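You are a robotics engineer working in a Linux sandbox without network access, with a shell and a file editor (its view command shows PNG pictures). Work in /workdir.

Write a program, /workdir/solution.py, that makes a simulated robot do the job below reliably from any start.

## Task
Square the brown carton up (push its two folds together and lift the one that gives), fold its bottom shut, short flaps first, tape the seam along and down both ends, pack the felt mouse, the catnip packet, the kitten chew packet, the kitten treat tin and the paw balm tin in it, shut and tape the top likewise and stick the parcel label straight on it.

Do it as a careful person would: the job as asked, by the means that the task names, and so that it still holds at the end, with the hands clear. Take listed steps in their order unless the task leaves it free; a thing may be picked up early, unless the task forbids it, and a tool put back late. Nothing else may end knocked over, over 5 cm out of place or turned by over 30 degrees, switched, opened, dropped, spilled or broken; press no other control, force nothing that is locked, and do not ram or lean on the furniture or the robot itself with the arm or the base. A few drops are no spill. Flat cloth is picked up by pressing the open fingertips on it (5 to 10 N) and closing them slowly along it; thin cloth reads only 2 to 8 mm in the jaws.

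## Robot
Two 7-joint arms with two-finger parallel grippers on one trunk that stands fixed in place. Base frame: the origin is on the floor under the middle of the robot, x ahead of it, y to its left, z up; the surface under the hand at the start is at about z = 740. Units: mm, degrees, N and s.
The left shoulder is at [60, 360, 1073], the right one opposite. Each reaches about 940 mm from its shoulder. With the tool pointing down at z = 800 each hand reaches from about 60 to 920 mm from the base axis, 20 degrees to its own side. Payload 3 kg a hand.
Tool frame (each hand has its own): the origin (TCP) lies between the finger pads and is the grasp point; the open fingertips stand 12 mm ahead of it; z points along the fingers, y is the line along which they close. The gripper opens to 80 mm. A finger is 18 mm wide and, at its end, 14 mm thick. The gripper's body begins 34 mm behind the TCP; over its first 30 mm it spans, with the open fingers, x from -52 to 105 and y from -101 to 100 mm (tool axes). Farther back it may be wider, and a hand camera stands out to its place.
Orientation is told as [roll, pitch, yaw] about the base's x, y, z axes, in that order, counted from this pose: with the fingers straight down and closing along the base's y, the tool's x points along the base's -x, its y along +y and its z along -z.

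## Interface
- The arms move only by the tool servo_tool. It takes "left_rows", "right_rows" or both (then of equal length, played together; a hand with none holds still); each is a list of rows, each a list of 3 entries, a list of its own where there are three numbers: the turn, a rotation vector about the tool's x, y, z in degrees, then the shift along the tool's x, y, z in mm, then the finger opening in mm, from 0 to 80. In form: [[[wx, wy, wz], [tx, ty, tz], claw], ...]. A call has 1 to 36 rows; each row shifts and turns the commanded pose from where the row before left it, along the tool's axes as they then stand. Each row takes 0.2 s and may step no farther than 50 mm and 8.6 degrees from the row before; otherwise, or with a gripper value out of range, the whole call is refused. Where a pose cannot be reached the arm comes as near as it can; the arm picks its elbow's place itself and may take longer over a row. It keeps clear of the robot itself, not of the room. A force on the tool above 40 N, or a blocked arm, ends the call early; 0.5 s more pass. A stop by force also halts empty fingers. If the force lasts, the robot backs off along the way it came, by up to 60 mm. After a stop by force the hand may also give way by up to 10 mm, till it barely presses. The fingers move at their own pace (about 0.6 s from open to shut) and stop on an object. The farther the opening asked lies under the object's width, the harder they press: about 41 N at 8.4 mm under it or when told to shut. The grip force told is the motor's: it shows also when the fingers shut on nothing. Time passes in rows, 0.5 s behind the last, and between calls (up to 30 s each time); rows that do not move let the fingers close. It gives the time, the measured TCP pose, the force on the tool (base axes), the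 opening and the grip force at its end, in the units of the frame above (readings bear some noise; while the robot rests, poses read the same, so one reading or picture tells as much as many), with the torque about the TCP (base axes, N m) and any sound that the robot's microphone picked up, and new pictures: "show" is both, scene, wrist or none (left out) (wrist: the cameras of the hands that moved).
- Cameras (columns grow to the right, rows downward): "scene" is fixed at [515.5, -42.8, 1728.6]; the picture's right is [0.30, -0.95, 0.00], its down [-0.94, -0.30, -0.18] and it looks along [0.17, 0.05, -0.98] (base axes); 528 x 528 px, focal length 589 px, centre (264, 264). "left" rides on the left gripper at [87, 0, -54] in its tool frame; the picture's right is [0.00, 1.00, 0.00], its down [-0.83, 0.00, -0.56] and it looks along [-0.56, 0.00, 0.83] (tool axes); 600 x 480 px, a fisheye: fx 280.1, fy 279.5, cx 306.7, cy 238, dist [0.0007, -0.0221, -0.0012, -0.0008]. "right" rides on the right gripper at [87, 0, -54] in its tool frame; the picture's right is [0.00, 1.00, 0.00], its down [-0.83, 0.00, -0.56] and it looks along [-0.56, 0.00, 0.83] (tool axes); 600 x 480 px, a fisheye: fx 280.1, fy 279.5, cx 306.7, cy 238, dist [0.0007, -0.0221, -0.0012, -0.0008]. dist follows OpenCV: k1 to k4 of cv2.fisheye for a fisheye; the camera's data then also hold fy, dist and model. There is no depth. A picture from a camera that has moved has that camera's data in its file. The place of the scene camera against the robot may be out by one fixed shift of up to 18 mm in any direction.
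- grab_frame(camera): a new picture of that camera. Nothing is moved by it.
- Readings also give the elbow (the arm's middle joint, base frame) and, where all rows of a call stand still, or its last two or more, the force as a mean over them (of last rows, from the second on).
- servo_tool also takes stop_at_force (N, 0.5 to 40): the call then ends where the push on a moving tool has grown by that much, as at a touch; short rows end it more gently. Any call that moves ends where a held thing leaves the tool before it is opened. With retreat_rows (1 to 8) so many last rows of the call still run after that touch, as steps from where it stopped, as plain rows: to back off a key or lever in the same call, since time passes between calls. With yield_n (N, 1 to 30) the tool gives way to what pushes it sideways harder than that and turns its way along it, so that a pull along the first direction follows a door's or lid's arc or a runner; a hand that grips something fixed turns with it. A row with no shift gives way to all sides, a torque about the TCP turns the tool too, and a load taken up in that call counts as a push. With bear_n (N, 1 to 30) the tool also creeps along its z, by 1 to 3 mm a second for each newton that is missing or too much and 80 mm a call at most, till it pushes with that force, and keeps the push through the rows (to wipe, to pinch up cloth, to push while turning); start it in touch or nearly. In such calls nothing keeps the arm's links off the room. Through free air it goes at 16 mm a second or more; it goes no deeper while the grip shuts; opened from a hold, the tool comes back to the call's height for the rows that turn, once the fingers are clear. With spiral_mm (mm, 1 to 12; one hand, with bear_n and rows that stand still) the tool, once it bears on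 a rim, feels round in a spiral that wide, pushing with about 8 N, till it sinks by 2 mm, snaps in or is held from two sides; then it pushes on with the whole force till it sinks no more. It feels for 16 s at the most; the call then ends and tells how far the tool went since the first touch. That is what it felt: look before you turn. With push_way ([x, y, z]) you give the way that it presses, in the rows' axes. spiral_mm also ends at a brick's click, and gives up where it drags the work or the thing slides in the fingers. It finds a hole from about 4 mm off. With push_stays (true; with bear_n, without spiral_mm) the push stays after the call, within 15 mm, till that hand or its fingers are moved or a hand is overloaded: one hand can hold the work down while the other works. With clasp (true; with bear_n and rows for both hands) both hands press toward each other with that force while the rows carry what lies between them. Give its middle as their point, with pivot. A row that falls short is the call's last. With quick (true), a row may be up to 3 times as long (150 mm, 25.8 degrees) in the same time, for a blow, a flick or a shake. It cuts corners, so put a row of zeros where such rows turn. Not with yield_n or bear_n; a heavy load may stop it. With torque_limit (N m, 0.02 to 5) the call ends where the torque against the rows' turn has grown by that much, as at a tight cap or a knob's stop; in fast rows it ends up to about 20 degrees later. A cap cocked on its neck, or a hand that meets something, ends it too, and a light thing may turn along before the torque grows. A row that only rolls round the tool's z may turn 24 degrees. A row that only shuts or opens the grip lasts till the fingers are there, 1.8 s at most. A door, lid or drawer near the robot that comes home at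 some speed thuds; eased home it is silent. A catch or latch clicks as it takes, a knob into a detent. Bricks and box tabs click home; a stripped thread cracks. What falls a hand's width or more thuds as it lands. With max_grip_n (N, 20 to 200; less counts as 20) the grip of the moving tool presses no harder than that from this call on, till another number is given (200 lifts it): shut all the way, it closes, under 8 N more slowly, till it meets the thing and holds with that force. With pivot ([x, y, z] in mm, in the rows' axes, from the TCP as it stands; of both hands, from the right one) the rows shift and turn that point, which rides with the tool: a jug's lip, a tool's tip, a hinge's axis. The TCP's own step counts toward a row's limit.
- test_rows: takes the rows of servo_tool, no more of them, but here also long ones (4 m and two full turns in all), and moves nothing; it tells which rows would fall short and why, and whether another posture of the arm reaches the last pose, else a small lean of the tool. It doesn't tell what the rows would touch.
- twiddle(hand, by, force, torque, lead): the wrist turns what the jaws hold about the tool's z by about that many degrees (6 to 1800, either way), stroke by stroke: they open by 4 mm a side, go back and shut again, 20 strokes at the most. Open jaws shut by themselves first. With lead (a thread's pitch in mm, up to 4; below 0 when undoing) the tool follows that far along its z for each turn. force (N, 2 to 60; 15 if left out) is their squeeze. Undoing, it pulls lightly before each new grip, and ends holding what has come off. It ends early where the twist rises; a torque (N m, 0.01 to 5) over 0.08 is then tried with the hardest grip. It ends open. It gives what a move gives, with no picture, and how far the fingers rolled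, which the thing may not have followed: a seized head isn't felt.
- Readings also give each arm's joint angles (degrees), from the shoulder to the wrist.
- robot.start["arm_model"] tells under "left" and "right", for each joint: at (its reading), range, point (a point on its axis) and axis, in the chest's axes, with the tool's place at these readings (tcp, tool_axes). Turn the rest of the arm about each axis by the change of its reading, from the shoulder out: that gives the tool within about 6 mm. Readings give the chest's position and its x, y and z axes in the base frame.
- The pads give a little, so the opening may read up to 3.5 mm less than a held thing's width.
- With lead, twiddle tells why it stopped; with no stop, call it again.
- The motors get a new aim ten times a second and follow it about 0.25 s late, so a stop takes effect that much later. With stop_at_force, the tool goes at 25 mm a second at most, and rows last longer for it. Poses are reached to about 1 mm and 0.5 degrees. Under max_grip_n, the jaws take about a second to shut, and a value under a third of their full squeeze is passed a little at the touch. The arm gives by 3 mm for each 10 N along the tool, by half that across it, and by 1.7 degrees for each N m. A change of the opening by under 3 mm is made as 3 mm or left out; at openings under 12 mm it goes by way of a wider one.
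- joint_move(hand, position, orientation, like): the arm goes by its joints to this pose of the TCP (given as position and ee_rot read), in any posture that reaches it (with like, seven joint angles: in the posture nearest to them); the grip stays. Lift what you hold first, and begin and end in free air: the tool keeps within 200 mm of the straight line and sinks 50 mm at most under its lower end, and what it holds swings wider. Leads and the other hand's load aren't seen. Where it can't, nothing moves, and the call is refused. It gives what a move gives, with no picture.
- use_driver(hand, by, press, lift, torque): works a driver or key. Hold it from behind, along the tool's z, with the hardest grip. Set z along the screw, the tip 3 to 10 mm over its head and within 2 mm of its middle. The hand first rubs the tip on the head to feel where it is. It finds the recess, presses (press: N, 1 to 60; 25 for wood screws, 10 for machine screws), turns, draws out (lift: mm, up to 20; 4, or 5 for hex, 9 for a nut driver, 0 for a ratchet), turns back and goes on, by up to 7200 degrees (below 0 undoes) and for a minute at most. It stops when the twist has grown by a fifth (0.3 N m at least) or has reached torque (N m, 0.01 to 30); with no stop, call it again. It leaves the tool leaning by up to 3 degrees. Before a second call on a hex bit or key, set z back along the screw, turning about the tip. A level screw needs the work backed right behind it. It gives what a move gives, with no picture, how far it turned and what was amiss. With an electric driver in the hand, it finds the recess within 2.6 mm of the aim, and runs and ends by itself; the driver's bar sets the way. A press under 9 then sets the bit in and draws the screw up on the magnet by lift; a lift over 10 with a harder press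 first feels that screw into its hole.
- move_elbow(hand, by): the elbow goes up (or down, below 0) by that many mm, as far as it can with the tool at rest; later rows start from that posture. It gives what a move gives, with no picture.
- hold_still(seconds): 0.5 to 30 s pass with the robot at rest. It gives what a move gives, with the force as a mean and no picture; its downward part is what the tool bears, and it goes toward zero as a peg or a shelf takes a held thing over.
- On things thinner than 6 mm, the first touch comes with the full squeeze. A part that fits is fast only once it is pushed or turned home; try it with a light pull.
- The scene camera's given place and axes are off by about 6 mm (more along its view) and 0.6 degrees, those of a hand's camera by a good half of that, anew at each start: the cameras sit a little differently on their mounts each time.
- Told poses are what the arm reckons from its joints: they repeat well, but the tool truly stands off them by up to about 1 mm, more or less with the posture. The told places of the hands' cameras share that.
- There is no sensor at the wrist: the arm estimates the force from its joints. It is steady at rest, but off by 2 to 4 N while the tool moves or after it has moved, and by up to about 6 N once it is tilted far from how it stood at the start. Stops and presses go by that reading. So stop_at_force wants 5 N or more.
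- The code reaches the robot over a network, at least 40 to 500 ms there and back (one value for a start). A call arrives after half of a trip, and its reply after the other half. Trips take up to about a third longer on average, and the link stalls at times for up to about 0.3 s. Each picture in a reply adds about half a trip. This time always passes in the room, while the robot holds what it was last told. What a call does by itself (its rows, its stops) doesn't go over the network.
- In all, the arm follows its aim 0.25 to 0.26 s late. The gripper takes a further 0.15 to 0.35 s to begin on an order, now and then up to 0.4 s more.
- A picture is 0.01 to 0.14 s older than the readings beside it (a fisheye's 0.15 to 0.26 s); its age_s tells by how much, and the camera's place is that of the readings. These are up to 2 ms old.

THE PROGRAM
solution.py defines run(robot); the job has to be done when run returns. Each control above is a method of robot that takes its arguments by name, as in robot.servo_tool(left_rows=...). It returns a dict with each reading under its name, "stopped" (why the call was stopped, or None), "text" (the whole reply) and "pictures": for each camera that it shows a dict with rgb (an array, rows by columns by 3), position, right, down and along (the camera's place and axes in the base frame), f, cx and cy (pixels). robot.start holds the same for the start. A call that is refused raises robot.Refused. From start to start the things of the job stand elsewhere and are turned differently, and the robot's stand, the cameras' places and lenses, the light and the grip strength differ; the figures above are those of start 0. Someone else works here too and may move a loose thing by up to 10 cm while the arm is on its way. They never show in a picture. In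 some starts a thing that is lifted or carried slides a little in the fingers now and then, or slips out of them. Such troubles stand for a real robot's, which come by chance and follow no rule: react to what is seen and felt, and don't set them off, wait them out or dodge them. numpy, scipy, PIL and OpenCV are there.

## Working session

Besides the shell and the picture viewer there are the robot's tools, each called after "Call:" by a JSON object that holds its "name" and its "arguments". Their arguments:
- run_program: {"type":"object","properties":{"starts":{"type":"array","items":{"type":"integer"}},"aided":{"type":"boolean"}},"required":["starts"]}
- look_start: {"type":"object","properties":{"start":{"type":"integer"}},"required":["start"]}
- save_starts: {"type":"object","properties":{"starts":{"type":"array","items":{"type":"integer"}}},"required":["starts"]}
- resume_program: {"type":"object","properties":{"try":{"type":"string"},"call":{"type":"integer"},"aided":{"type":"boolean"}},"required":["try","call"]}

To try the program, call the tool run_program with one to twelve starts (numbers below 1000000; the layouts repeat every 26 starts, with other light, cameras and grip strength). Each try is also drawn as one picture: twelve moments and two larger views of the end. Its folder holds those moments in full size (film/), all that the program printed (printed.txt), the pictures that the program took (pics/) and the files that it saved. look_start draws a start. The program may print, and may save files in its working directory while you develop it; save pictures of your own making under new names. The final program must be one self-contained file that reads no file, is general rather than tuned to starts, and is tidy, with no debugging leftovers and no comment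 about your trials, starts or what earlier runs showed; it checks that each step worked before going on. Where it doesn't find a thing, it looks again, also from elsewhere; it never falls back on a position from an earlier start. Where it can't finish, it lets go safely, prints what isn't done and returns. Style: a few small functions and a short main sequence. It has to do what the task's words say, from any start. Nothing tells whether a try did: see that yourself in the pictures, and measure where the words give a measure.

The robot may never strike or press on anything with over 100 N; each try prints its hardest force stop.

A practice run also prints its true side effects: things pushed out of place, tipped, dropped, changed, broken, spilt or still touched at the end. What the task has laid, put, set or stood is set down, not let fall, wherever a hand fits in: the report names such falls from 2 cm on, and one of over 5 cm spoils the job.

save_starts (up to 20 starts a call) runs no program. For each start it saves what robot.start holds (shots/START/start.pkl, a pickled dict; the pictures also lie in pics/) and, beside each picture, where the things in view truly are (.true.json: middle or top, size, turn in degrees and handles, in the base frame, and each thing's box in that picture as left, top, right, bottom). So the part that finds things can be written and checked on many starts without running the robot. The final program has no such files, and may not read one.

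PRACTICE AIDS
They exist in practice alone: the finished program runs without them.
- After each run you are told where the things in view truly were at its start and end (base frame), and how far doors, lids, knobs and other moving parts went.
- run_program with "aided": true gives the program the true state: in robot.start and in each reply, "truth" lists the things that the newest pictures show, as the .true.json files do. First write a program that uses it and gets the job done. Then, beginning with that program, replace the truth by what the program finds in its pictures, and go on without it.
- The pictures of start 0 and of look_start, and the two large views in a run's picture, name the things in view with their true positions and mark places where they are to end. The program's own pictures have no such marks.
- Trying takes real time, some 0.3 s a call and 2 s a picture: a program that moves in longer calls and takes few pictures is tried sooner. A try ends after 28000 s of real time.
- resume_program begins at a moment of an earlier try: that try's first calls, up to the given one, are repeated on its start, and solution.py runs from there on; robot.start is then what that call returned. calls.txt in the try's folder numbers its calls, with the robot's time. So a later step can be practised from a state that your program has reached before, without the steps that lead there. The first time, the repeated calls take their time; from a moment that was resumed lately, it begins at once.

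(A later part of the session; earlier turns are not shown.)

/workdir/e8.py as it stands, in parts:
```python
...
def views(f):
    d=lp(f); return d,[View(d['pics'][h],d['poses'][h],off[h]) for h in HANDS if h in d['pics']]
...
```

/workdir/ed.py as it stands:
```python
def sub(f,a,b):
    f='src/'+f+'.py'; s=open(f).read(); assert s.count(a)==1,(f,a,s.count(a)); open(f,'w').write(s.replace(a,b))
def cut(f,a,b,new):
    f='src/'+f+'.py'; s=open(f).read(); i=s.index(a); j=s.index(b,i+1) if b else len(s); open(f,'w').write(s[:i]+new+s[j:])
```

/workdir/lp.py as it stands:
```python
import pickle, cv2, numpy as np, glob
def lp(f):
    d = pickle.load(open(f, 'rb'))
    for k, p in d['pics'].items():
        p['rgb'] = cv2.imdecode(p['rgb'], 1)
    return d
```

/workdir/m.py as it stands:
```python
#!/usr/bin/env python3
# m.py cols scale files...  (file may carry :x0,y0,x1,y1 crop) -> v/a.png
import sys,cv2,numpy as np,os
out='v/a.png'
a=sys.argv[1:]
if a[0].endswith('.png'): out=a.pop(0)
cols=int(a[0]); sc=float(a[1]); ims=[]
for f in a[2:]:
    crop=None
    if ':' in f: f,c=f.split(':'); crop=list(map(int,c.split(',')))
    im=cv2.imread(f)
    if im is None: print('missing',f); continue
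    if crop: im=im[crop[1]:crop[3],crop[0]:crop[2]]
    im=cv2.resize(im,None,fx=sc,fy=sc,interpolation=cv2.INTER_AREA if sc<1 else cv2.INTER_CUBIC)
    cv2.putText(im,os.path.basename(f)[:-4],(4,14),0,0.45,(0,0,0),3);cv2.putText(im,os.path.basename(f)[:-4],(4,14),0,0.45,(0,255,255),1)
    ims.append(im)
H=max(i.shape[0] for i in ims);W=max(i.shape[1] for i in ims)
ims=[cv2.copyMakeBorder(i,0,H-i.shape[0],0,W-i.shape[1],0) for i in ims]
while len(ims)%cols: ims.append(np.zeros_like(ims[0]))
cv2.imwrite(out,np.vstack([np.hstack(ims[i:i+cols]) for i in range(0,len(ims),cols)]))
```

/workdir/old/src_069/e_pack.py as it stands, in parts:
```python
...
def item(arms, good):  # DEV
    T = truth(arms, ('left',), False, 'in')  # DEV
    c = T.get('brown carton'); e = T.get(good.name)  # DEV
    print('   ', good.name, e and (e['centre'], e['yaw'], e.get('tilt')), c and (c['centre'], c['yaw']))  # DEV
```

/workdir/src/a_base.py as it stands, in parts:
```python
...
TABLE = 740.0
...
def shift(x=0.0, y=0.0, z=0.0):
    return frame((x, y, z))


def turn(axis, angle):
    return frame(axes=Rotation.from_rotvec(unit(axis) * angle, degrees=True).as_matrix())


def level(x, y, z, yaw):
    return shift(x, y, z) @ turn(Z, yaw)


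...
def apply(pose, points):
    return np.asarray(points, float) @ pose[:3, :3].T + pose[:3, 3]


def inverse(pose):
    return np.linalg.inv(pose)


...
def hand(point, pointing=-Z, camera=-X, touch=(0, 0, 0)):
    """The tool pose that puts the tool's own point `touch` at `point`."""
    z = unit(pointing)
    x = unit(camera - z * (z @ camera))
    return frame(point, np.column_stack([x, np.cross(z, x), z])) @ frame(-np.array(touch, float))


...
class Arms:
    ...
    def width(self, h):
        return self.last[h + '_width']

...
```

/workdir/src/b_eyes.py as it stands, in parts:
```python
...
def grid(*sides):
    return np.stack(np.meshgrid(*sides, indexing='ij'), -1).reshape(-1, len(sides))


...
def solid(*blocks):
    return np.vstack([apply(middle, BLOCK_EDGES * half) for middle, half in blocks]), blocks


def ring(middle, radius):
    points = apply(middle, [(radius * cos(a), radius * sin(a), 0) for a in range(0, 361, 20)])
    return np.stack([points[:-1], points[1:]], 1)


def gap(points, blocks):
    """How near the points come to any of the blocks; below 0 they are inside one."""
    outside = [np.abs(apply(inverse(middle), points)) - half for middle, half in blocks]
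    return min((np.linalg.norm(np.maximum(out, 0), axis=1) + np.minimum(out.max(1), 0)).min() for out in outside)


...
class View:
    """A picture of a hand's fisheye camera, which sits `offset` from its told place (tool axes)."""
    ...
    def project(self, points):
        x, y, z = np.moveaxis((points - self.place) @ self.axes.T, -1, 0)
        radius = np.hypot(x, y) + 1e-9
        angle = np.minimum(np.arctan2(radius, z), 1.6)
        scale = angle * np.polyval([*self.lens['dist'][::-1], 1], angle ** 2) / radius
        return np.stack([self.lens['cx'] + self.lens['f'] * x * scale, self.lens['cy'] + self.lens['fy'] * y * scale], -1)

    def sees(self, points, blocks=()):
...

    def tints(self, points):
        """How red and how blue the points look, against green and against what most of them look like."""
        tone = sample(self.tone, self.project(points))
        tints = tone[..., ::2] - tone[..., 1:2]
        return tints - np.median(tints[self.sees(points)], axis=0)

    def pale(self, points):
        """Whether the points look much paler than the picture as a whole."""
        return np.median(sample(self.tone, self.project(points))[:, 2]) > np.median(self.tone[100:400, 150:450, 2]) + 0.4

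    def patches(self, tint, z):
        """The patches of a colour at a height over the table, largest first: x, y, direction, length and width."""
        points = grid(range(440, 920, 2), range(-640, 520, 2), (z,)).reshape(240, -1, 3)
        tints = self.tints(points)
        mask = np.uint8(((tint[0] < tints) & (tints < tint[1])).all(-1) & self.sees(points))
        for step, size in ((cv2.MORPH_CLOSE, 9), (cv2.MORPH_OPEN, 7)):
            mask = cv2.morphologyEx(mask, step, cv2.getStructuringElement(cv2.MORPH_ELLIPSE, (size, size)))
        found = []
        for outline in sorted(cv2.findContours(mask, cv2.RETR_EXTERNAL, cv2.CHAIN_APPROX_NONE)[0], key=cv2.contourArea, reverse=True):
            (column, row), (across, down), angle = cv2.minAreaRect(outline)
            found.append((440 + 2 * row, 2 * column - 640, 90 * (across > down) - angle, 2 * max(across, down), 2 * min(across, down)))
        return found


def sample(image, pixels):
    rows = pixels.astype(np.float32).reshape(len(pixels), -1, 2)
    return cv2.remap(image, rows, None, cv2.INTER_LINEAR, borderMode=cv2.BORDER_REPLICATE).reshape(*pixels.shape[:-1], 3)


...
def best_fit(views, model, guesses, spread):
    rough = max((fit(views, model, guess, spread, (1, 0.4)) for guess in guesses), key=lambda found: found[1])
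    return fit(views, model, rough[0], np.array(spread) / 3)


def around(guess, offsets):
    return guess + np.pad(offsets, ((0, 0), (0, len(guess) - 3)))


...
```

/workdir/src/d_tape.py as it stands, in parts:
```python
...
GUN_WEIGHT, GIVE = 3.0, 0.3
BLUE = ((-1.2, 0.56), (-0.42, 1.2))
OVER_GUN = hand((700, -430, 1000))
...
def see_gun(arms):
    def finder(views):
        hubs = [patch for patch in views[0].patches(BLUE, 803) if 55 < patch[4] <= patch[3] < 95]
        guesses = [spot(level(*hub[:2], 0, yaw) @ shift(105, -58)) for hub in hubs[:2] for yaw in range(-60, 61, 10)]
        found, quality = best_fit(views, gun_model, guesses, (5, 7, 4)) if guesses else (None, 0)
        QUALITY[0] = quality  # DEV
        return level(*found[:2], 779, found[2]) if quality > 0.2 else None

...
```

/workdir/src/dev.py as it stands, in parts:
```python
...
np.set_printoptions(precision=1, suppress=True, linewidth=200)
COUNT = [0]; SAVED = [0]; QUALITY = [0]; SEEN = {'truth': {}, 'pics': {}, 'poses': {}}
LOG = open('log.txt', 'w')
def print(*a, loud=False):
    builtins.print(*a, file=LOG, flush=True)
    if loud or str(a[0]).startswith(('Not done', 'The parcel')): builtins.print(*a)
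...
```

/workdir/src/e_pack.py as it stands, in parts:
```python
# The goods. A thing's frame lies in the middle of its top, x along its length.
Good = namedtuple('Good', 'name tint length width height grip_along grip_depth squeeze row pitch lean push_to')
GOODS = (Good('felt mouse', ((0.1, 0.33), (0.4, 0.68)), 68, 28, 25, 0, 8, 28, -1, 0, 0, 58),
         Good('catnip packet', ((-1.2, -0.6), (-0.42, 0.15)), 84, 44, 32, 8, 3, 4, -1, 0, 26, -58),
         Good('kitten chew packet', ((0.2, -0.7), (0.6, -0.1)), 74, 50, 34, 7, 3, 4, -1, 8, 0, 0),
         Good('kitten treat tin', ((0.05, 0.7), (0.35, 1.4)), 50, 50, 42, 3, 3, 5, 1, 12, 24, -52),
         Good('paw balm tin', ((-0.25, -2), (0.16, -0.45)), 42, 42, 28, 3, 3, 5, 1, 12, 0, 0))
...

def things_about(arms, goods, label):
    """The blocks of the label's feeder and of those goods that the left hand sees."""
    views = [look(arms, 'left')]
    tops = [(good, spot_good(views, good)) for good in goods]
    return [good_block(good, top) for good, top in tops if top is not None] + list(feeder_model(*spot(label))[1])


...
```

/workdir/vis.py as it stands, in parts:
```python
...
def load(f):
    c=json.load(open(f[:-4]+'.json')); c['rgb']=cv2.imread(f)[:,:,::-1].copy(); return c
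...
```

```bash
cd /workdir && ls runs/077_start46/*.pkl | sed -n '40,48p'; cat > pv.py <<'E'
#!/usr/bin/env python3
# pv.py cols scale run:num:cam[:crop] ... -> v/a.png
import sys,os
from lp import *
fs=[]
for a in sys.argv[3:]:
    r,n,c,*crop=a.split(':'); f=glob.glob('runs/%s/v%03d_*.pkl'%(r.replace('_','_start'),int(n)))[0]
    o='v/%s_%s%s.png'%(r,n,c); cv2.imwrite(o,lp(f)['pics'][{'l':'left','r':'right','s':'scene'}[c]]['rgb'][...,::-1]); fs.append(o+''.join(':'+k for k in crop))
os.system('python3 m.py %s %s %s'%(sys.argv[1],sys.argv[2],' '.join(fs)))
E
python3 pv.py 3 0.85 077_46:44:l 077_44:42:l 077_29:38:l 077_29:39:l 077_44:39:l 077_46:26:l
```

```text
runs/077_start46/v040_carton.pkl
runs/077_start46/v041_tin.pkl
runs/077_start46/v042_tin.pkl
runs/077_start46/v043_carton.pkl
runs/077_start46/v044_carton.pkl
runs/077_start46/v045_failed.pkl
runs/077_start46/v046_carton.pkl
runs/077_start46/v047_tin.pkl
runs/077_start46/v048_tin.pkl
```

View /workdir/v/a.png

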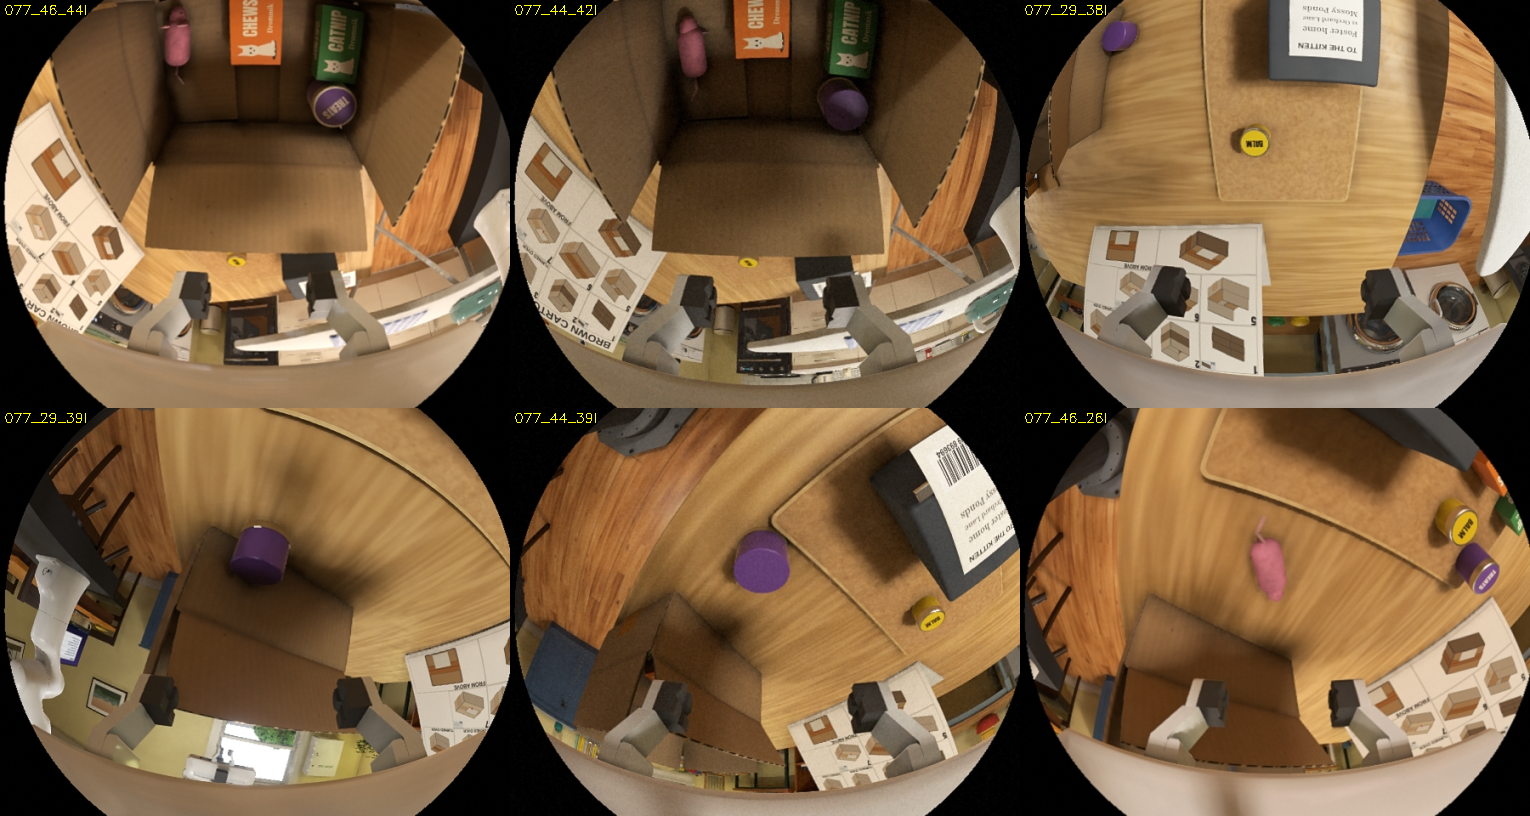

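```bash
cd /workdir && cat > k19.py <<'E'
for f in 'a_base b_eyes c_carton e_pack f_label'.split(): exec(open('src/%s.py'%f).read())
from lp import *
np.set_printoptions(precision=2, suppress=True, linewidth=200)
rows={}
P=grid(range(440, 920, 4), range(-640, 520, 4), (770,))
for f in sorted(glob.glob('runs/07[1-7]_*/v*.pkl')):
    if not f.endswith(('carton.pkl','tin.pkl','packet.pkl','mouse.pkl')) or not 17<int(f.split('/v')[1][:3])<50: continue
    d=pickle.load(open(f,'rb'))
    if 'left' not in d['pics'] or not any(g.name in d['truth'] for g in GOODS): continue
    d=lp(f); v=View(d['pics']['left'],d['poses']['left'],d['offset']['left'])
    t=sample(v.tone,v.project(P[:,None]))[:,0][v.sees(P)]; ref=np.median(np.c_[t[:,0]-t[:,1],t[:,2]-t[:,1],t[:,1]],axis=0)
    for g in GOODS:
        e=d['truth'].get(g.name)
        if not e: continue
        inb=e['centre'][1]<0
        if inb and (d['poses']['left'][2,3]<975 or d['poses']['left'][2,3]>990 or d['poses']['left'][1,3]>0): continue
        if not inb and d['tag']=='carton': continue
        pts=apply(level(*e['centre'],e['yaw'])@shift(20*('mouse' in g.name and not inb),0,g.height/2-2),grid(np.linspace(-1,1,9)*g.width*.33,np.linspace(-1,1,9)*g.width*.33,(0,)))
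        if not v.sees(pts).all(): continue
        t=sample(v.tone,v.project(pts[:,None]))[:,0]; t=np.c_[t[:,0]-t[:,1],t[:,2]-t[:,1],t[:,1]]-ref
        k=np.argsort(t[:,2])[:30]
        rows.setdefault((g.name,inb),[]).append(np.r_[np.median(t[k],axis=0),ref[:2]])
for k in sorted(rows):
    r=np.array(rows[k]); print(k,len(r),*[np.percentile(r[:,i],(3,25,75,97)) for i in range(5)])
E
python3 k19.py
```

```text
Traceback (most recent call last):
  File "/workdir/k19.py", line 11, in <module>
    t=sample(v.tone,v.project(P[:,None]))[:,0][v.sees(P)]; ref=np.median(np.c_[t[:,0]-t[:,1],t[:,2]-t[:,1],t[:,1]],axis=0)
      ~~~~~~^^^^^^^^^^^^^^^^^^^^^^^^^^^^^
  File "<string>", line 85, in sample
cv2.error: OpenCV(4.12.0) /io/opencv/modules/imgproc/src/imgwarp.cpp:1713: error: (-215:Assertion failed) dst.cols < SHRT_MAX && dst.rows < SHRT_MAX && src.cols < SHRT_MAX && src.rows < SHRT_MAX in function 'remap'
```

```bash
cd /workdir && sed -i 's/range(440, 920, 4), range(-640, 520, 4)/range(440, 920, 6), range(-640, 520, 6)/' k19.py && python3 k19.py
```

```text
('catnip packet', False) 43 [-0.82 -0.78 -0.74 -0.68] [-0.2  -0.16 -0.12 -0.1 ] [0.09 0.13 0.19 0.42] [0.21 0.25 0.29 0.31] [-0.53 -0.49 -0.45 -0.41]
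('catnip packet', True) 90 [-0.59 -0.52 -0.46  0.  ] [-0.43 -0.35 -0.24  0.01] [-0.96 -0.82 -0.56  0.17] [0.17 0.23 0.27 0.29] [-0.48 -0.43 -0.38 -0.35]
('felt mouse', False) 44 [0.2  0.21 0.23 0.26] [0.4  0.5  0.52 0.53] [-0.31 -0.25 -0.12  0.12] [0.21 0.25 0.29 0.31] [-0.53 -0.5  -0.47 -0.42]
('felt mouse', True) 98 [0.16 0.27 0.31 0.36] [0.29 0.36 0.42 0.47] [-0.95 -0.68 -0.37 -0.16] [0.18 0.24 0.27 0.29] [-0.48 -0.43 -0.38 -0.34]
('kitten chew packet', False) 84 [0.2  0.24 0.29 0.34] [-0.54 -0.47 -0.3  -0.26] [-0.03  0.01  0.14  0.46] [0.21 0.26 0.3  0.31] [-0.53 -0.5  -0.46 -0.42]
('kitten chew packet', True) 60 [0.27 0.35 0.42 0.53] [-0.69 -0.63 -0.38 -0.07] [-1.15  0.01  0.18  0.33] [0.18 0.24 0.27 0.29] [-0.48 -0.43 -0.38 -0.35]
('kitten treat tin', False) 113 [-0.13  0.09  0.18  0.2 ] [0.27 0.73 1.06 1.09] [-0.99 -0.77 -0.46 -0.22] [0.2  0.26 0.3  0.33] [-0.53 -0.49 -0.46 -0.43]
('kitten treat tin', True) 38 [-0.03  0.09  0.12  0.22] [0.02 0.56 0.71 0.92] [-1.06 -0.83 -0.23  0.15] [0.17 0.25 0.28 0.29] [-0.48 -0.43 -0.4  -0.35]
('paw balm tin', False) 124 [-0.1  -0.07 -0.05 -0.03] [-0.93 -0.84 -0.72 -0.27] [-0.26 -0.17 -0.03  0.21] [0.22 0.25 0.3  0.32] [-0.53 -0.49 -0.46 -0.43]
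('paw balm tin', True) 26 [-0.08  0.05  0.09  0.11] [-0.8  -0.58 -0.39 -0.02] [-1.07 -0.83 -0.49  0.18] [0.17 0.22 0.26 0.28] [-0.48 -0.44 -0.4  -0.37]
```

```bash
cd /workdir && cat > e1.py <<'E'
from ed import *
cut('b_eyes', "    def tints(self", "    def pale", "")
cut('b_eyes', "    def patches(self", "        for step, size in", '''    def patches(self, colour, z):
        """The patches of a colour at a height over the table, largest first: x, y, direction, length and width.

        A colour is a range of hues and a least strength; both count from what most of the table looks like."""
        points = grid(range(440, 920, 2), range(-640, 520, 2), (z,)).reshape(240, -1, 3)
        tone, seen = sample(self.tone, self.project(points)), self.sees(points)
        tints = tone[..., 0] - tone[..., 1] + 1j * (tone[..., 2] - tone[..., 1])
        tints -= np.median(tints[seen].real) + 1j * np.median(tints[seen].imag)
        hues = np.angle(tints, deg=True) % 360
        mask = np.uint8((colour[0] < hues) & (hues < colour[1]) & (np.abs(tints) > colour[2]) & seen)
''')
sub('d_tape', "BLUE = ((-1.2, 0.56), (-0.42, 1.2))", "BLUE = (112, 150, 0.72)")
cut('e_pack', "Good = namedtuple", "def things_about", '''Good = namedtuple('Good', 'name shape colour length width height grip_along grip_depth squeeze row pitch lean push_to top', defaults=[None])
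GOODS = (Good('felt mouse', 'soft', (35, 75, 0.38), 68, 28, 25, 0, 8, 28, -1, 0, 0, 58),
         Good('catnip packet', 'block', (165, 235, 0.42), 84, 44, 32, 8, 3, 4, -1, 0, 26, -58),
         Good('kitten chew packet', 'block', (287, 330, 0.36), 74, 50, 34, 7, 3, 4, -1, 8, 0, 0),
         Good('kitten treat tin', 'round', (73, 97, 0.45), 50, 50, 42, 3, 3, 5, 1, 12, 24, -52),
         Good('paw balm tin', 'round', (250, 287, 0.42), 42, 42, 28, 3, 3, 5, 1, 12, 0, 0))
BOARD, FLOOR = 750.0, -84.5
LOOKOUTS = (hand((760, 250, 990)), hand((620, 130, 990), -Z, Y), hand((760, 0, 1020), -Z, X), hand((560, 330, 1020), -Z, X))


def goods_board(label):
    return label @ shift(117, -42, -90), (170, 110, 15)


def good_block(good):
    return good.top @ shift(z=-good.height / 2), np.array([good.length, good.width, good.height]) / 2


def good_model(good, z, x, y, yaw):
    top = level(x, y, z, yaw)
    middle, half = good_block(good._replace(top=top))
    if good.shape == 'block':
        return solid((middle, half))
    if good.length == good.width:
        return np.vstack([ring(top, half[0] + rim) for rim in (-2, 0.5)]), ()
    return np.vstack([ring(middle @ shift(y=side * half[1]) @ turn(X, 90), half[0]) for side in (1, -1)]), [(middle, half * (0.8, 1, 0.8))]


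def spot_good(views, good, label):
    """The thing as it stands, or lies on its side, on its board or on the table. The mouse is told by its colour alone."""
    patches = [(patch, base) for base in (BOARD, TABLE) for patch in views[0].patches(good.colour, base + 0.6 * good.height)[:4]
               if patch[3] < 130 and (gap([(*patch[:2], TABLE)], [goods_board(label)]) < 0) == (base == BOARD)]
    if good.shape == 'soft':
        return next((good._replace(top=level(*patch[:2], base + good.height, patch[2]))
                     for patch, base in patches if 55 < patch[3] < 85 and 20 < patch[4] < 40), None)
    best, least = None, 0.13
    for way, trust in ((good, 1), (good._replace(width=good.height, height=good.width), 0.8)):
        offsets = grid((-15, 0, 15), (-15, 0, 15), (0, 90)) if way.length > way.width else np.zeros((1, 3))
        for patch, base in patches:
            (x, y, yaw), quality = best_fit(views, partial(good_model, way, base + way.height), around(patch[:3], offsets), (7, 7, 8))
            FITS.append((round(trust, 1), round(x), round(y), round(yaw), round(quality, 2)))  # DEV
            if trust * quality > least:
                best, least = way._replace(top=level(x, y, base + way.height, yaw)), trust * quality
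    QUALITY[0] = least  # DEV
    return best


''')
sub('dev', "QUALITY = [0];", "QUALITY = [0]; FITS = [];")
E
python3 e1.py; cat > k20.py <<'E'
for f in 'a_base b_eyes c_carton d_tape e_pack f_label'.split(): exec(open('src/%s.py'%f).read())
from lp import *
import sys,re
QUALITY=[0]; FITS=[]
np.set_printoptions(precision=1, suppress=True, linewidth=200)
G={g.name:g for g in GOODS}; res={}
for r in sorted(glob.glob(sys.argv[1])):
    fs=sorted(glob.glob(r+'/v*.pkl'))
    if len(fs)<20: continue
    d=pickle.load(open(fs[0],'rb'))
    if d['tag']!='label': continue
    label=level(*d['found'][:2],825,d['found'][2])
    for f in fs:
        d=pickle.load(open(f,'rb'))
        if d['tag'] not in G or d['tag'] not in d['truth']: continue
        e=d['truth'][d['tag']]
        if e['centre'][1]<0: continue
        d=lp(f); v=View(d['pics']['left'],d['poses']['left'],d['offset']['left']); g=G[d['tag']]; FITS.clear()
        s=spot_good([v],g,label)
        if s is None: print(f,'none',e['centre'],FITS); continue
        err=s.top[:3,3]-e['centre']-(0,0,s.height/2)-(20*(g.shape=='soft'),0,0)
        side=max([k[4] for k in FITS if k[0]<1],default=0); up=max([k[4] for k in FITS if k[0]==1],default=0)
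        other=max([k[4] for k in FITS if np.hypot(k[1]-e['centre'][0],k[2]-e['centre'][1])>50],default=0)
        res.setdefault(g.name,[]).append((np.hypot(*err[:2]),up*100,side*100,side/(up+1e-9)*100,other*100))
        if np.linalg.norm(err)>3.5: print(f,err,s.height,FITS)
for k,r in res.items(): print(k,len(r),np.min(r,0),np.median(r,0),np.max(r,0))
E
time python3 k20.py 'runs/07[467]_*' 2>&1 | cut -c1-250
```

```text
runs/074_start41/v030_tin.pkl [ 4.  -0.8  0. ] 42 [(1, 840, 142, -26, np.float64(0.21)), (1, 907, 463, -90, np.float64(0.15)), (0.8, 839, 145, -26, 0.0), (0.8, 897, 454, -90, 0.0)]
runs/077_start29/v029_packet.pkl [ -1.  -20.5   0. ] 34 [(1, 751, 294, -92, np.float64(0.24)), (1, 759, 293, 47, np.float64(0.11)), (1, 760, 298, 39, np.float64(0.07)), (0.8, 742, 291, -88, np.float64(0.16)), (0.8, 758, 295, -45, np.float64(0.1)), (0
runs/077_start29/v037_tin.pkl none [567.0, 13.0, 761.0] []
runs/077_start29/v042_tin.pkl none [565.0, 12.0, 761.0] []
runs/077_start29/v047_tin.pkl none [564.0, 12.0, 761.0] []
runs/077_start43/v030_packet.pkl [ -0.8 -20.3   0. ] 34 [(1, 801, 245, 85, np.float64(0.17)), (1, 781, 275, 30, np.float64(0.08)), (0.8, 802, 266, 58, np.float64(0.12)), (0.8, 802, 266, 58, np.float64(0.12))]
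runs/077_start44/v037_tin.pkl none [550.0, 117.0, 761.0] []
runs/077_start45/v028_packet.pkl [ -1.6 -22.5   0. ] 34 [(1, 750, 292, 87, np.float64(0.23)), (0.8, 740, 291, 85, np.float64(0.15))]
runs/077_start46/v025_mouse.pkl [ -9.  -15.3   0.5] 25 []
runs/077_start46/v026_mouse.pkl [-11.  -14.6   0.5] 25 []
catnip packet 20 [ 0.4 28.  13.  41.2  0. ] [ 1.  30.  22.5 74.2  0. ] [ 3.2 34.  26.  83.9  0. ]
paw balm tin 10 [ 0.8 17.  12.  65.   0. ] [ 1.7 18.5 16.  79.1  0. ] [ 2.7 22.  18.  94.4  0. ]
felt mouse 22 [0. 0. 0. 0. 0.] [1.4 0.  0.  0.  0. ] [18.3  0.   0.   0.   0. ]
kitten chew packet 23 [ 0.1 17.  12.  51.7  0. ] [ 1.3 28.  17.  64.   0. ] [22.6 34.  24.  72.7 17. ]
kitten treat tin 26 [ 0.4 21.   0.   0.   0. ] [ 1.5 24.5 16.5 64.6  0. ] [  4.1  29.   26.  104.5  15. ]
real	0m32.515s
user	0m31.808s
sys	0m0.883s
```

```bash
cd /workdir && sed -i 's/(287, 330, 0.36)/(287, 335, 0.28)/' src/e_pack.py && sed -i 's/round(quality, 2)/round(float(quality), 2)/' src/e_pack.py && python3 k20.py 'runs/07[1467]_*' 2>&1 | cut -c1-250 | grep -v "none\|mouse.pkl"; cat > k21.py <<'E'
for f in 'a_base b_eyes c_carton d_tape e_pack f_label'.split(): exec(open('src/%s.py'%f).read())
from lp import *
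np.set_printoptions(precision=1, suppress=True, linewidth=200)
res={}; hub=[]
for f in sorted(glob.glob('runs/07[1467]_*/v*.pkl')):
    if f.endswith('gun.pkl'):
        d=lp(f); v=View(d['pics']['right'],d['poses']['right'],d['offset']['right'])
        h=[p for p in v.patches(BLUE,803) if 55 < p[4] <= p[3] < 95]; hub.append((len(h),*(h[0][3:] if h else (0,0))))
    if not f.endswith('carton.pkl'): continue
    d=pickle.load(open(f,'rb')); P=d['poses'].get('left')
    if P is None or d['found'] is None or len(d['found'])<8 or not 975<P[2,3]<990 or abs(P[2,0])>0.05 and abs(P[2,0])<0.1 or P[1,3]>0 or max(d['found'][4:])>20 or d['found'][7]>-15: continue
    if 'brown carton' not in d['truth'] or d['truth']['brown carton']['centre'][2]>800 or d['width']['left']<44: continue
    d=lp(f); v=View(d['pics']['left'],P,d['offset']['left']); box=level(*d['found'][:2],0,d['found'][2])
    for g in GOODS:
        e=d['truth'].get(g.name); inb=bool(e) and (np.abs(apply(inverse(box),e['centre'])[:2])<(110,85)).all()
        if inb and (g.row<0)!=(P[1,0]>0): continue
        ps=[p for p in v.patches(g.colour,748+g.height) if (np.abs(apply(inverse(box),(*p[:2],0))[:2])<(110,85)).all()]
        res.setdefault((g.name,inb),[]).append(int(ps[0][3]*ps[0][4]/(g.length*g.width)*100) if ps else 0)
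for k in sorted(res): print(k,len(res[k]),sorted(res[k])[:14] if k[1] else sorted(res[k])[-10:])
h=np.array(hub); print(len(h),h.min(0),h.max(0))
E
python3 k21.py
```

```text
runs/071_start31/v019_packet.pkl [-3.5 -1.   0. ] 32 [(1, 889, 265, -89, 0.3), (0.8, 882, 265, -89, 0.22)]
runs/074_start41/v030_tin.pkl [ 4.  -0.8  0. ] 42 [(1, 840, 142, -26, 0.21), (1, 907, 463, -90, 0.15), (0.8, 839, 145, -26, 0.0), (0.8, 897, 454, -90, 0.0)]
catnip packet 25 [ 0.4 28.  13.  41.2  0. ] [ 1.1 30.  23.  74.2  0. ] [ 3.6 34.  26.  83.9  0. ]
paw balm tin 14 [ 0.7 17.  12.  59.1  0. ] [ 1.5 19.5 14.  76.3  0. ] [ 2.7 22.  18.  94.4  0. ]
felt mouse 26 [0. 0. 0. 0. 0.] [1.4 0.  0.  0.  0. ] [18.3  0.   0.   0.   0. ]
kitten chew packet 27 [ 0.2 23.  13.  44.8  0. ] [ 1.2 28.  19.  65.5  0. ] [ 2.5 34.  24.  83.3 24. ]
kitten treat tin 30 [ 0.4 21.   0.   0.   0. ] [ 1.5 24.5 17.  65.9  0. ] [  4.1  29.   26.  104.5  15. ]
('catnip packet', np.False_) 9 [0, 0, 0, 0, 0, 0, 0, 0, 0]
('catnip packet', np.True_) 33 [0, 104, 104, 108, 112, 113, 113, 113, 114, 114, 114, 114, 114, 114]
('felt mouse', np.False_) 9 [0, 0, 0, 0, 0, 0, 0, 0, 0]
('felt mouse', np.True_) 37 [77, 81, 82, 82, 82, 83, 83, 84, 84, 85, 85, 86, 86, 87]
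('kitten chew packet', np.False_) 27 [145, 161, 205, 217, 269, 277, 281, 293, 788, 863]
('kitten chew packet', np.True_) 19 [0, 0, 0, 0, 0, 0, 0, 3, 175, 200, 240, 331, 454, 489]
('kitten treat tin', np.False_) 50 [0, 0, 0, 0, 0, 0, 0, 0, 0, 0]
('kitten treat tin', np.True_) 28 [0, 0, 0, 0, 0, 0, 0, 60, 60, 63, 64, 64, 64, 64]
('paw balm tin', np.False_) 68 [0, 0, 0, 0, 0, 0, 0, 0, 0, 0]
('paw balm tin', np.True_) 10 [58, 58, 58, 61, 65, 77, 77, 81, 85, 86]
74 [ 1. 68. 66.] [ 1. 72. 70.]
```

```bash
cd /workdir && cat > e1.py <<'E'
from ed import *
import re
s=open('src/e_pack.py').read()
s=re.sub(r"\((\d+), (\d+), 0\.\d+\), (\d\d), ",r"(\1, \2), \3, ",s).replace("name shape colour length","name shape hues length").replace("patches(good.colour, base","patches(good.hues, 0.3, base")
open('src/e_pack.py','w').write(s)
cut('b_eyes', "    def patches(self", "        points = grid", '''    def patches(self, hues, strength, z):
        """The patches of a colour at a height over the table, largest first: x, y, direction, length and width.

        The colour's range of hues and its least strength count from what most of the table looks like."""
''')
sub('b_eyes', """        hues = np.angle(tints, deg=True) % 360
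        mask = np.uint8((colour[0] < hues) & (hues < colour[1]) & (np.abs(tints) > colour[2]) & seen)
""", """        hue = np.angle(tints, deg=True) % 360
        mask = np.uint8((hues[0] < hue) & (hue < hues[1]) & (np.abs(tints) > strength) & seen)
""")
sub('d_tape', "BLUE = (112, 150, 0.72)", "BLUE = (112, 150)")
sub('d_tape', "patches(BLUE, 803)", "patches(BLUE, 0.72, 803)")
E
python3 e1.py; sed -i "s/patches(g.colour,748/patches(g.hues,0.42,748/; s/patches(BLUE,803)/patches(BLUE,0.72,803)/; s/07\[1467\]/07[67]/" k21.py; python3 k20.py 'runs/07[1467]_*' 2>&1 | cut -c1-250 | grep -v "tin.pkl none" & python3 k21.py; wait
```

```text
('catnip packet', np.False_) 9 [0, 0, 0, 0, 0, 0, 0, 0, 0]
('catnip packet', np.True_) 26 [0, 112, 113, 113, 114, 114, 114, 114, 114, 114, 114, 115, 115, 115]
('felt mouse', np.False_) 1 [0]
('felt mouse', np.True_) 34 [73, 73, 74, 75, 77, 78, 79, 80, 80, 82, 82, 83, 83, 83]
('kitten chew packet', np.False_) 19 [0, 0, 0, 0, 0, 0, 0, 0, 0, 0]
('kitten chew packet', np.True_) 16 [0, 0, 0, 0, 0, 0, 0, 0, 113, 116, 116, 117, 118, 119]
('kitten treat tin', np.False_) 39 [0, 0, 0, 0, 0, 0, 0, 0, 0, 0]
('kitten treat tin', np.True_) 28 [0, 0, 0, 0, 0, 0, 0, 60, 63, 64, 64, 64, 64, 64]
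('paw balm tin', np.False_) 64 [0, 0, 0, 0, 0, 0, 0, 0, 0, 0]
('paw balm tin', np.True_) 3 [58, 58, 58]
42 [ 1. 68. 66.] [ 1. 72. 70.]
runs/071_start31/v019_packet.pkl [-3.5 -1.   0. ] 32 [(1, 889, 265, -89, 0.3), (0.8, 882, 265, -89, 0.22)]
runs/074_start31/v022_tin.pkl [-3.7  0.1  0. ] 28 [(1, 808, 168, -27, 0.17), (0.8, 804, 173, 68, 0.13)]
runs/077_start29/v048_tin.pkl [1.7 3.1 0. ] 42 [(1, 566, 15, -90, 0.23), (0.8, 583, 17, -3, 0.07)]
runs/077_start46/v025_mouse.pkl [ -8.4 -15.9   0.5] 25 []
runs/077_start46/v026_mouse.pkl [-11.1 -14.4   0.5] 25 []
catnip packet 25 [ 0.4 27.  13.  42.4  0. ] [ 1.2 30.  22.  75.9  0. ] [ 3.6 33.  25.  80.6  0. ]
paw balm tin 14 [ 0.7 17.   0.   0.   0. ] [ 1.5 19.5 15.  78.7  0. ] [  3.7  22.   18.  105.9   0. ]
felt mouse 26 [0. 0. 0. 0. 0.] [1.4 0.  0.  0.  0. ] [18.2  0.   0.   0.   0. ]
kitten chew packet 27 [ 0.1 23.  13.  44.8  0. ] [ 1.1 28.  19.  64.7  0. ] [ 2.4 34.  23.  95.8 22. ]
kitten treat tin 30 [ 0. 20.  0.  0.  0.] [ 1.6 25.  17.  66.   0. ] [  3.6  29.   24.  104.5  14. ]
```

```bash
cd /workdir && sed -i 's/^        res.setdefault((g.name,inb)/        if inb and not ps: print(f[5:22],g.name,P[:3,3],P[:2,0],d["width"]["left"],apply(inverse(box),e["centre"])[:2])\n&/' k21.py && sed -i 's/^        if np.linalg.norm(err)>3.5: print.*/        if other>0.12: print(f,e["centre"],[k for k in FITS if k[4]>0.12])/' k20.py; python3 k20.py 'runs/07[1467]_*' 2>&1 | cut -c1-250 | grep "^runs" | grep -v none & python3 k21.py | grep "^07" | head -20; wait
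```

```text
076_start32/v032_ kitten chew packet [ 585.3 -137.1  983.3] [0.3 0.9] 51.2 [  3.3 -25. ]
076_start32/v036_ kitten treat tin [604.5 -67.  981.5] [-0.3 -0.9] 49.3 [ 1.  45.1]
077_start29/v031_ kitten chew packet [ 579.1 -137.1  982.3] [0.4 0.9] 51.2 [  1.4 -24.3]
077_start43/v028_ catnip packet [ 582.1 -126.   983. ] [0.3 0.9] 44.5 [ -2.8 -15.2]
077_start43/v032_ kitten chew packet [ 579.1 -134.8  982.1] [0.3 0.9] 51.0 [ -0.2 -26.4]
077_start43/v036_ kitten treat tin [600.  -74.2 981. ] [-0.3 -0.9] 48.6 [-1.  38.5]
077_start44/v031_ kitten chew packet [ 583.3 -137.7  981.3] [0.3 0.9] 50.9 [  5.3 -26.6]
077_start44/v040_ kitten treat tin [601.5 -76.  982.7] [-0.3 -0.9] 47.3 [ 1.2 55.4]
077_start45/v030_ kitten chew packet [ 582.4 -133.7  981.9] [0.3 0.9] 51.2 [  0.8 -24.7]
077_start45/v034_ kitten treat tin [602.1 -75.8 982. ] [-0.3 -0.9] 49.4 [-1.3 47.3]
077_start46/v039_ kitten chew packet [ 577.7 -135.9  984.9] [0.3 0.9] 49.1 [ -1.  -23.8]
077_start46/v043_ kitten treat tin [601.1 -78.3 982.2] [-0.3 -0.9] 49.4 [ 0.9 42.6]
077_start47/v030_ kitten chew packet [ 583.2 -132.2  982. ] [0.3 0.9] 51.1 [  1.3 -25.2]
077_start47/v034_ kitten treat tin [600.5 -71.6 983.3] [-0.3 -0.9] 49.3 [-1.2 47.2]
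077_start48/v031_ kitten chew packet [ 581.8 -133.3  983.9] [0.3 0.9] 51.3 [  3.1 -25.1]
077_start48/v035_ kitten treat tin [602.1 -75.1 981.7] [-0.3 -0.9] 49.6 [ 2.4 44.3]
runs/071_start28/v031_tin.pkl [839.0, 145.0, 771.0] [(1, 840, 144, -44, 0.24), (1, 869, 510, 0, 0.13), (0.8, 841, 140, -42, 0.17)]
runs/074_start31/v028_packet.pkl [808.0, 268.0, 767.0] [(1, 806, 268, -93, 0.28), (1, 639, 180, -1, 0.13), (0.8, 800, 269, -86, 0.17), (0.8, 666, 181, 1, 0.18)]
runs/074_start31/v029_packet.pkl [808.0, 268.0, 767.0] [(1, 808, 269, 87, 0.33), (0.8, 805, 279, 85, 0.22), (0.8, 639, -267, 77, 0.22), (0.8, 484, 14, 47, 0.18)]
runs/074_start41/v030_tin.pkl [836.0, 143.0, 771.0] [(1, 839, 143, -45, 0.2), (1, 904, 463, 90, 0.14), (0.8, 836, 142, -41, 0.2)]
runs/076_start32/v030_packet.pkl [752.0, 315.0, 767.0] [(1, 752, 314, 87, 0.28), (1, 442, 151, 34, 0.13), (0.8, 761, 323, 86, 0.18), (0.8, 435, 128, 121, 0.19)]
runs/077_start43/v031_packet.pkl [802.0, 265.0, 767.0] [(1, 801, 265, 87, 0.33), (1, 503, -37, 55, 0.18), (1, 560, 28, 43, 0.15), (0.8, 798, 275, 86, 0.23), (0.8, 473, -12, 52, 0.17), (0.8, 509, 37, 54, 0.16)]
runs/077_start43/v034_tin.pkl [886.0, 143.0, 771.0] [(1, 886, 143, -23, 0.25), (1, 882, 510, 0, 0.14), (0.8, 875, 487, -13, 0.14)]
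runs/077_start44/v030_packet.pkl [752.0, 315.0, 767.0] [(1, 752, 314, 87, 0.3), (1, 448, 86, 20, 0.13), (0.8, 762, 324, 86, 0.18), (0.8, 451, 37, 72, 0.13)]
runs/077_start45/v029_packet.pkl [752.0, 315.0, 767.0] [(1, 752, 314, 87, 0.32), (1, 441, 5, 35, 0.15), (0.8, 759, 296, 86, 0.2), (0.8, 481, 27, 55, 0.14)]
runs/077_start46/v038_packet.pkl [813.0, 266.0, 767.0] [(1, 813, 265, 87, 0.34), (0.8, 808, 265, 89, 0.22), (0.8, 447, 81, -92, 0.15)]
runs/077_start48/v030_packet.pkl [802.0, 265.0, 767.0] [(1, 801, 263, 87, 0.33), (1, 477, 12, 54, 0.14), (0.8, 798, 274, 86, 0.22), (0.8, 498, -25, 52, 0.15)]
```

```bash
cd /workdir && cat > k22.py <<'E'
for f in 'a_base b_eyes c_carton d_tape e_pack f_label'.split(): exec(open('src/%s.py'%f).read())
from lp import *
np.set_printoptions(precision=1, suppress=True, linewidth=200)
G={g.name:g for g in GOODS}; res={}
for f in sorted(glob.glob('runs/07[1467]_*/v*.pkl')):
    if not f.endswith(('tin.pkl','packet.pkl','mouse.pkl')): continue
    d=lp(f); v=View(d['pics']['left'],d['poses']['left'],d['offset']['left'])
    for g in GOODS:
        e=d['truth'].get(g.name)
        for st in (0.3,0.36,0.42,0.48):
            ps=[p for p in v.patches(g.hues,st,750+.6*g.height) if p[3]<130]
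            near=[p for p in ps if e and np.hypot(p[0]-e['centre'][0],p[1]-e['centre'][1])<45]
            r=res.setdefault((g.name,st),[[],0,0])
            if d['tag']==g.name and e and e['centre'][1]>100: r[0].append(int(near[0][3]*near[0][4]/g.length/g.width*100) if near else 0)
            r[1]+=any(p not in near and p[4]>18 and p[0]>480 and -150<p[1]<450 for p in ps); r[2]+=1
for k,r in res.items(): print(k,sorted(r[0])[:8],sorted(r[0])[-2:],'false',r[1],'of',r[2])
E
python3 k22.py
```

```text
('felt mouse', 0.3) [92, 92, 92, 95, 95, 100, 100, 100] [110, 111] false 31 of 159
('felt mouse', 0.36) [90, 90, 92, 92, 92, 92, 92, 92] [107, 110] false 26 of 159
('felt mouse', 0.42) [83, 90, 90, 90, 90, 90, 90, 90] [100, 100] false 23 of 159
('felt mouse', 0.48) [80, 80, 83, 83, 84, 85, 87, 87] [94, 97] false 20 of 159
('catnip packet', 0.3) [123, 123, 124, 124, 124, 124, 124, 124] [160, 162] false 0 of 159
('catnip packet', 0.36) [121, 122, 122, 122, 122, 122, 123, 124] [156, 160] false 0 of 159
('catnip packet', 0.42) [119, 119, 119, 120, 120, 120, 121, 121] [153, 156] false 0 of 159
('catnip packet', 0.48) [114, 116, 116, 116, 116, 118, 118, 118] [150, 151] false 0 of 159
('kitten chew packet', 0.3) [65, 74, 93, 95, 99, 118, 127, 128] [155, 160] false 10 of 159
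('kitten chew packet', 0.36) [22, 40, 46, 51, 54, 56, 57, 64] [152, 156] false 9 of 159
('kitten chew packet', 0.42) [0, 0, 4, 5, 7, 14, 19, 21] [142, 147] false 4 of 159
('kitten chew packet', 0.48) [0, 0, 0, 0, 0, 0, 0, 0] [136, 137] false 1 of 159
('kitten treat tin', 0.3) [0, 71, 134, 134, 137, 140, 141, 143] [167, 183] false 0 of 159
('kitten treat tin', 0.36) [0, 69, 133, 133, 134, 134, 137, 140] [163, 181] false 0 of 159
('kitten treat tin', 0.42) [0, 68, 131, 131, 133, 133, 134, 138] [162, 180] false 0 of 159
('kitten treat tin', 0.48) [0, 65, 127, 130, 131, 131, 132, 135] [160, 180] false 0 of 159
('paw balm tin', 0.3) [90, 94, 94, 107, 107, 115, 117, 118] [126, 129] false 0 of 159
('paw balm tin', 0.36) [77, 88, 94, 103, 104, 113, 113, 114] [126, 126] false 0 of 159
('paw balm tin', 0.42) [77, 79, 83, 99, 100, 109, 110, 111] [124, 125] false 0 of 159
('paw balm tin', 0.48) [69, 73, 73, 94, 96, 103, 106, 108] [122, 124] false 0 of 159
```

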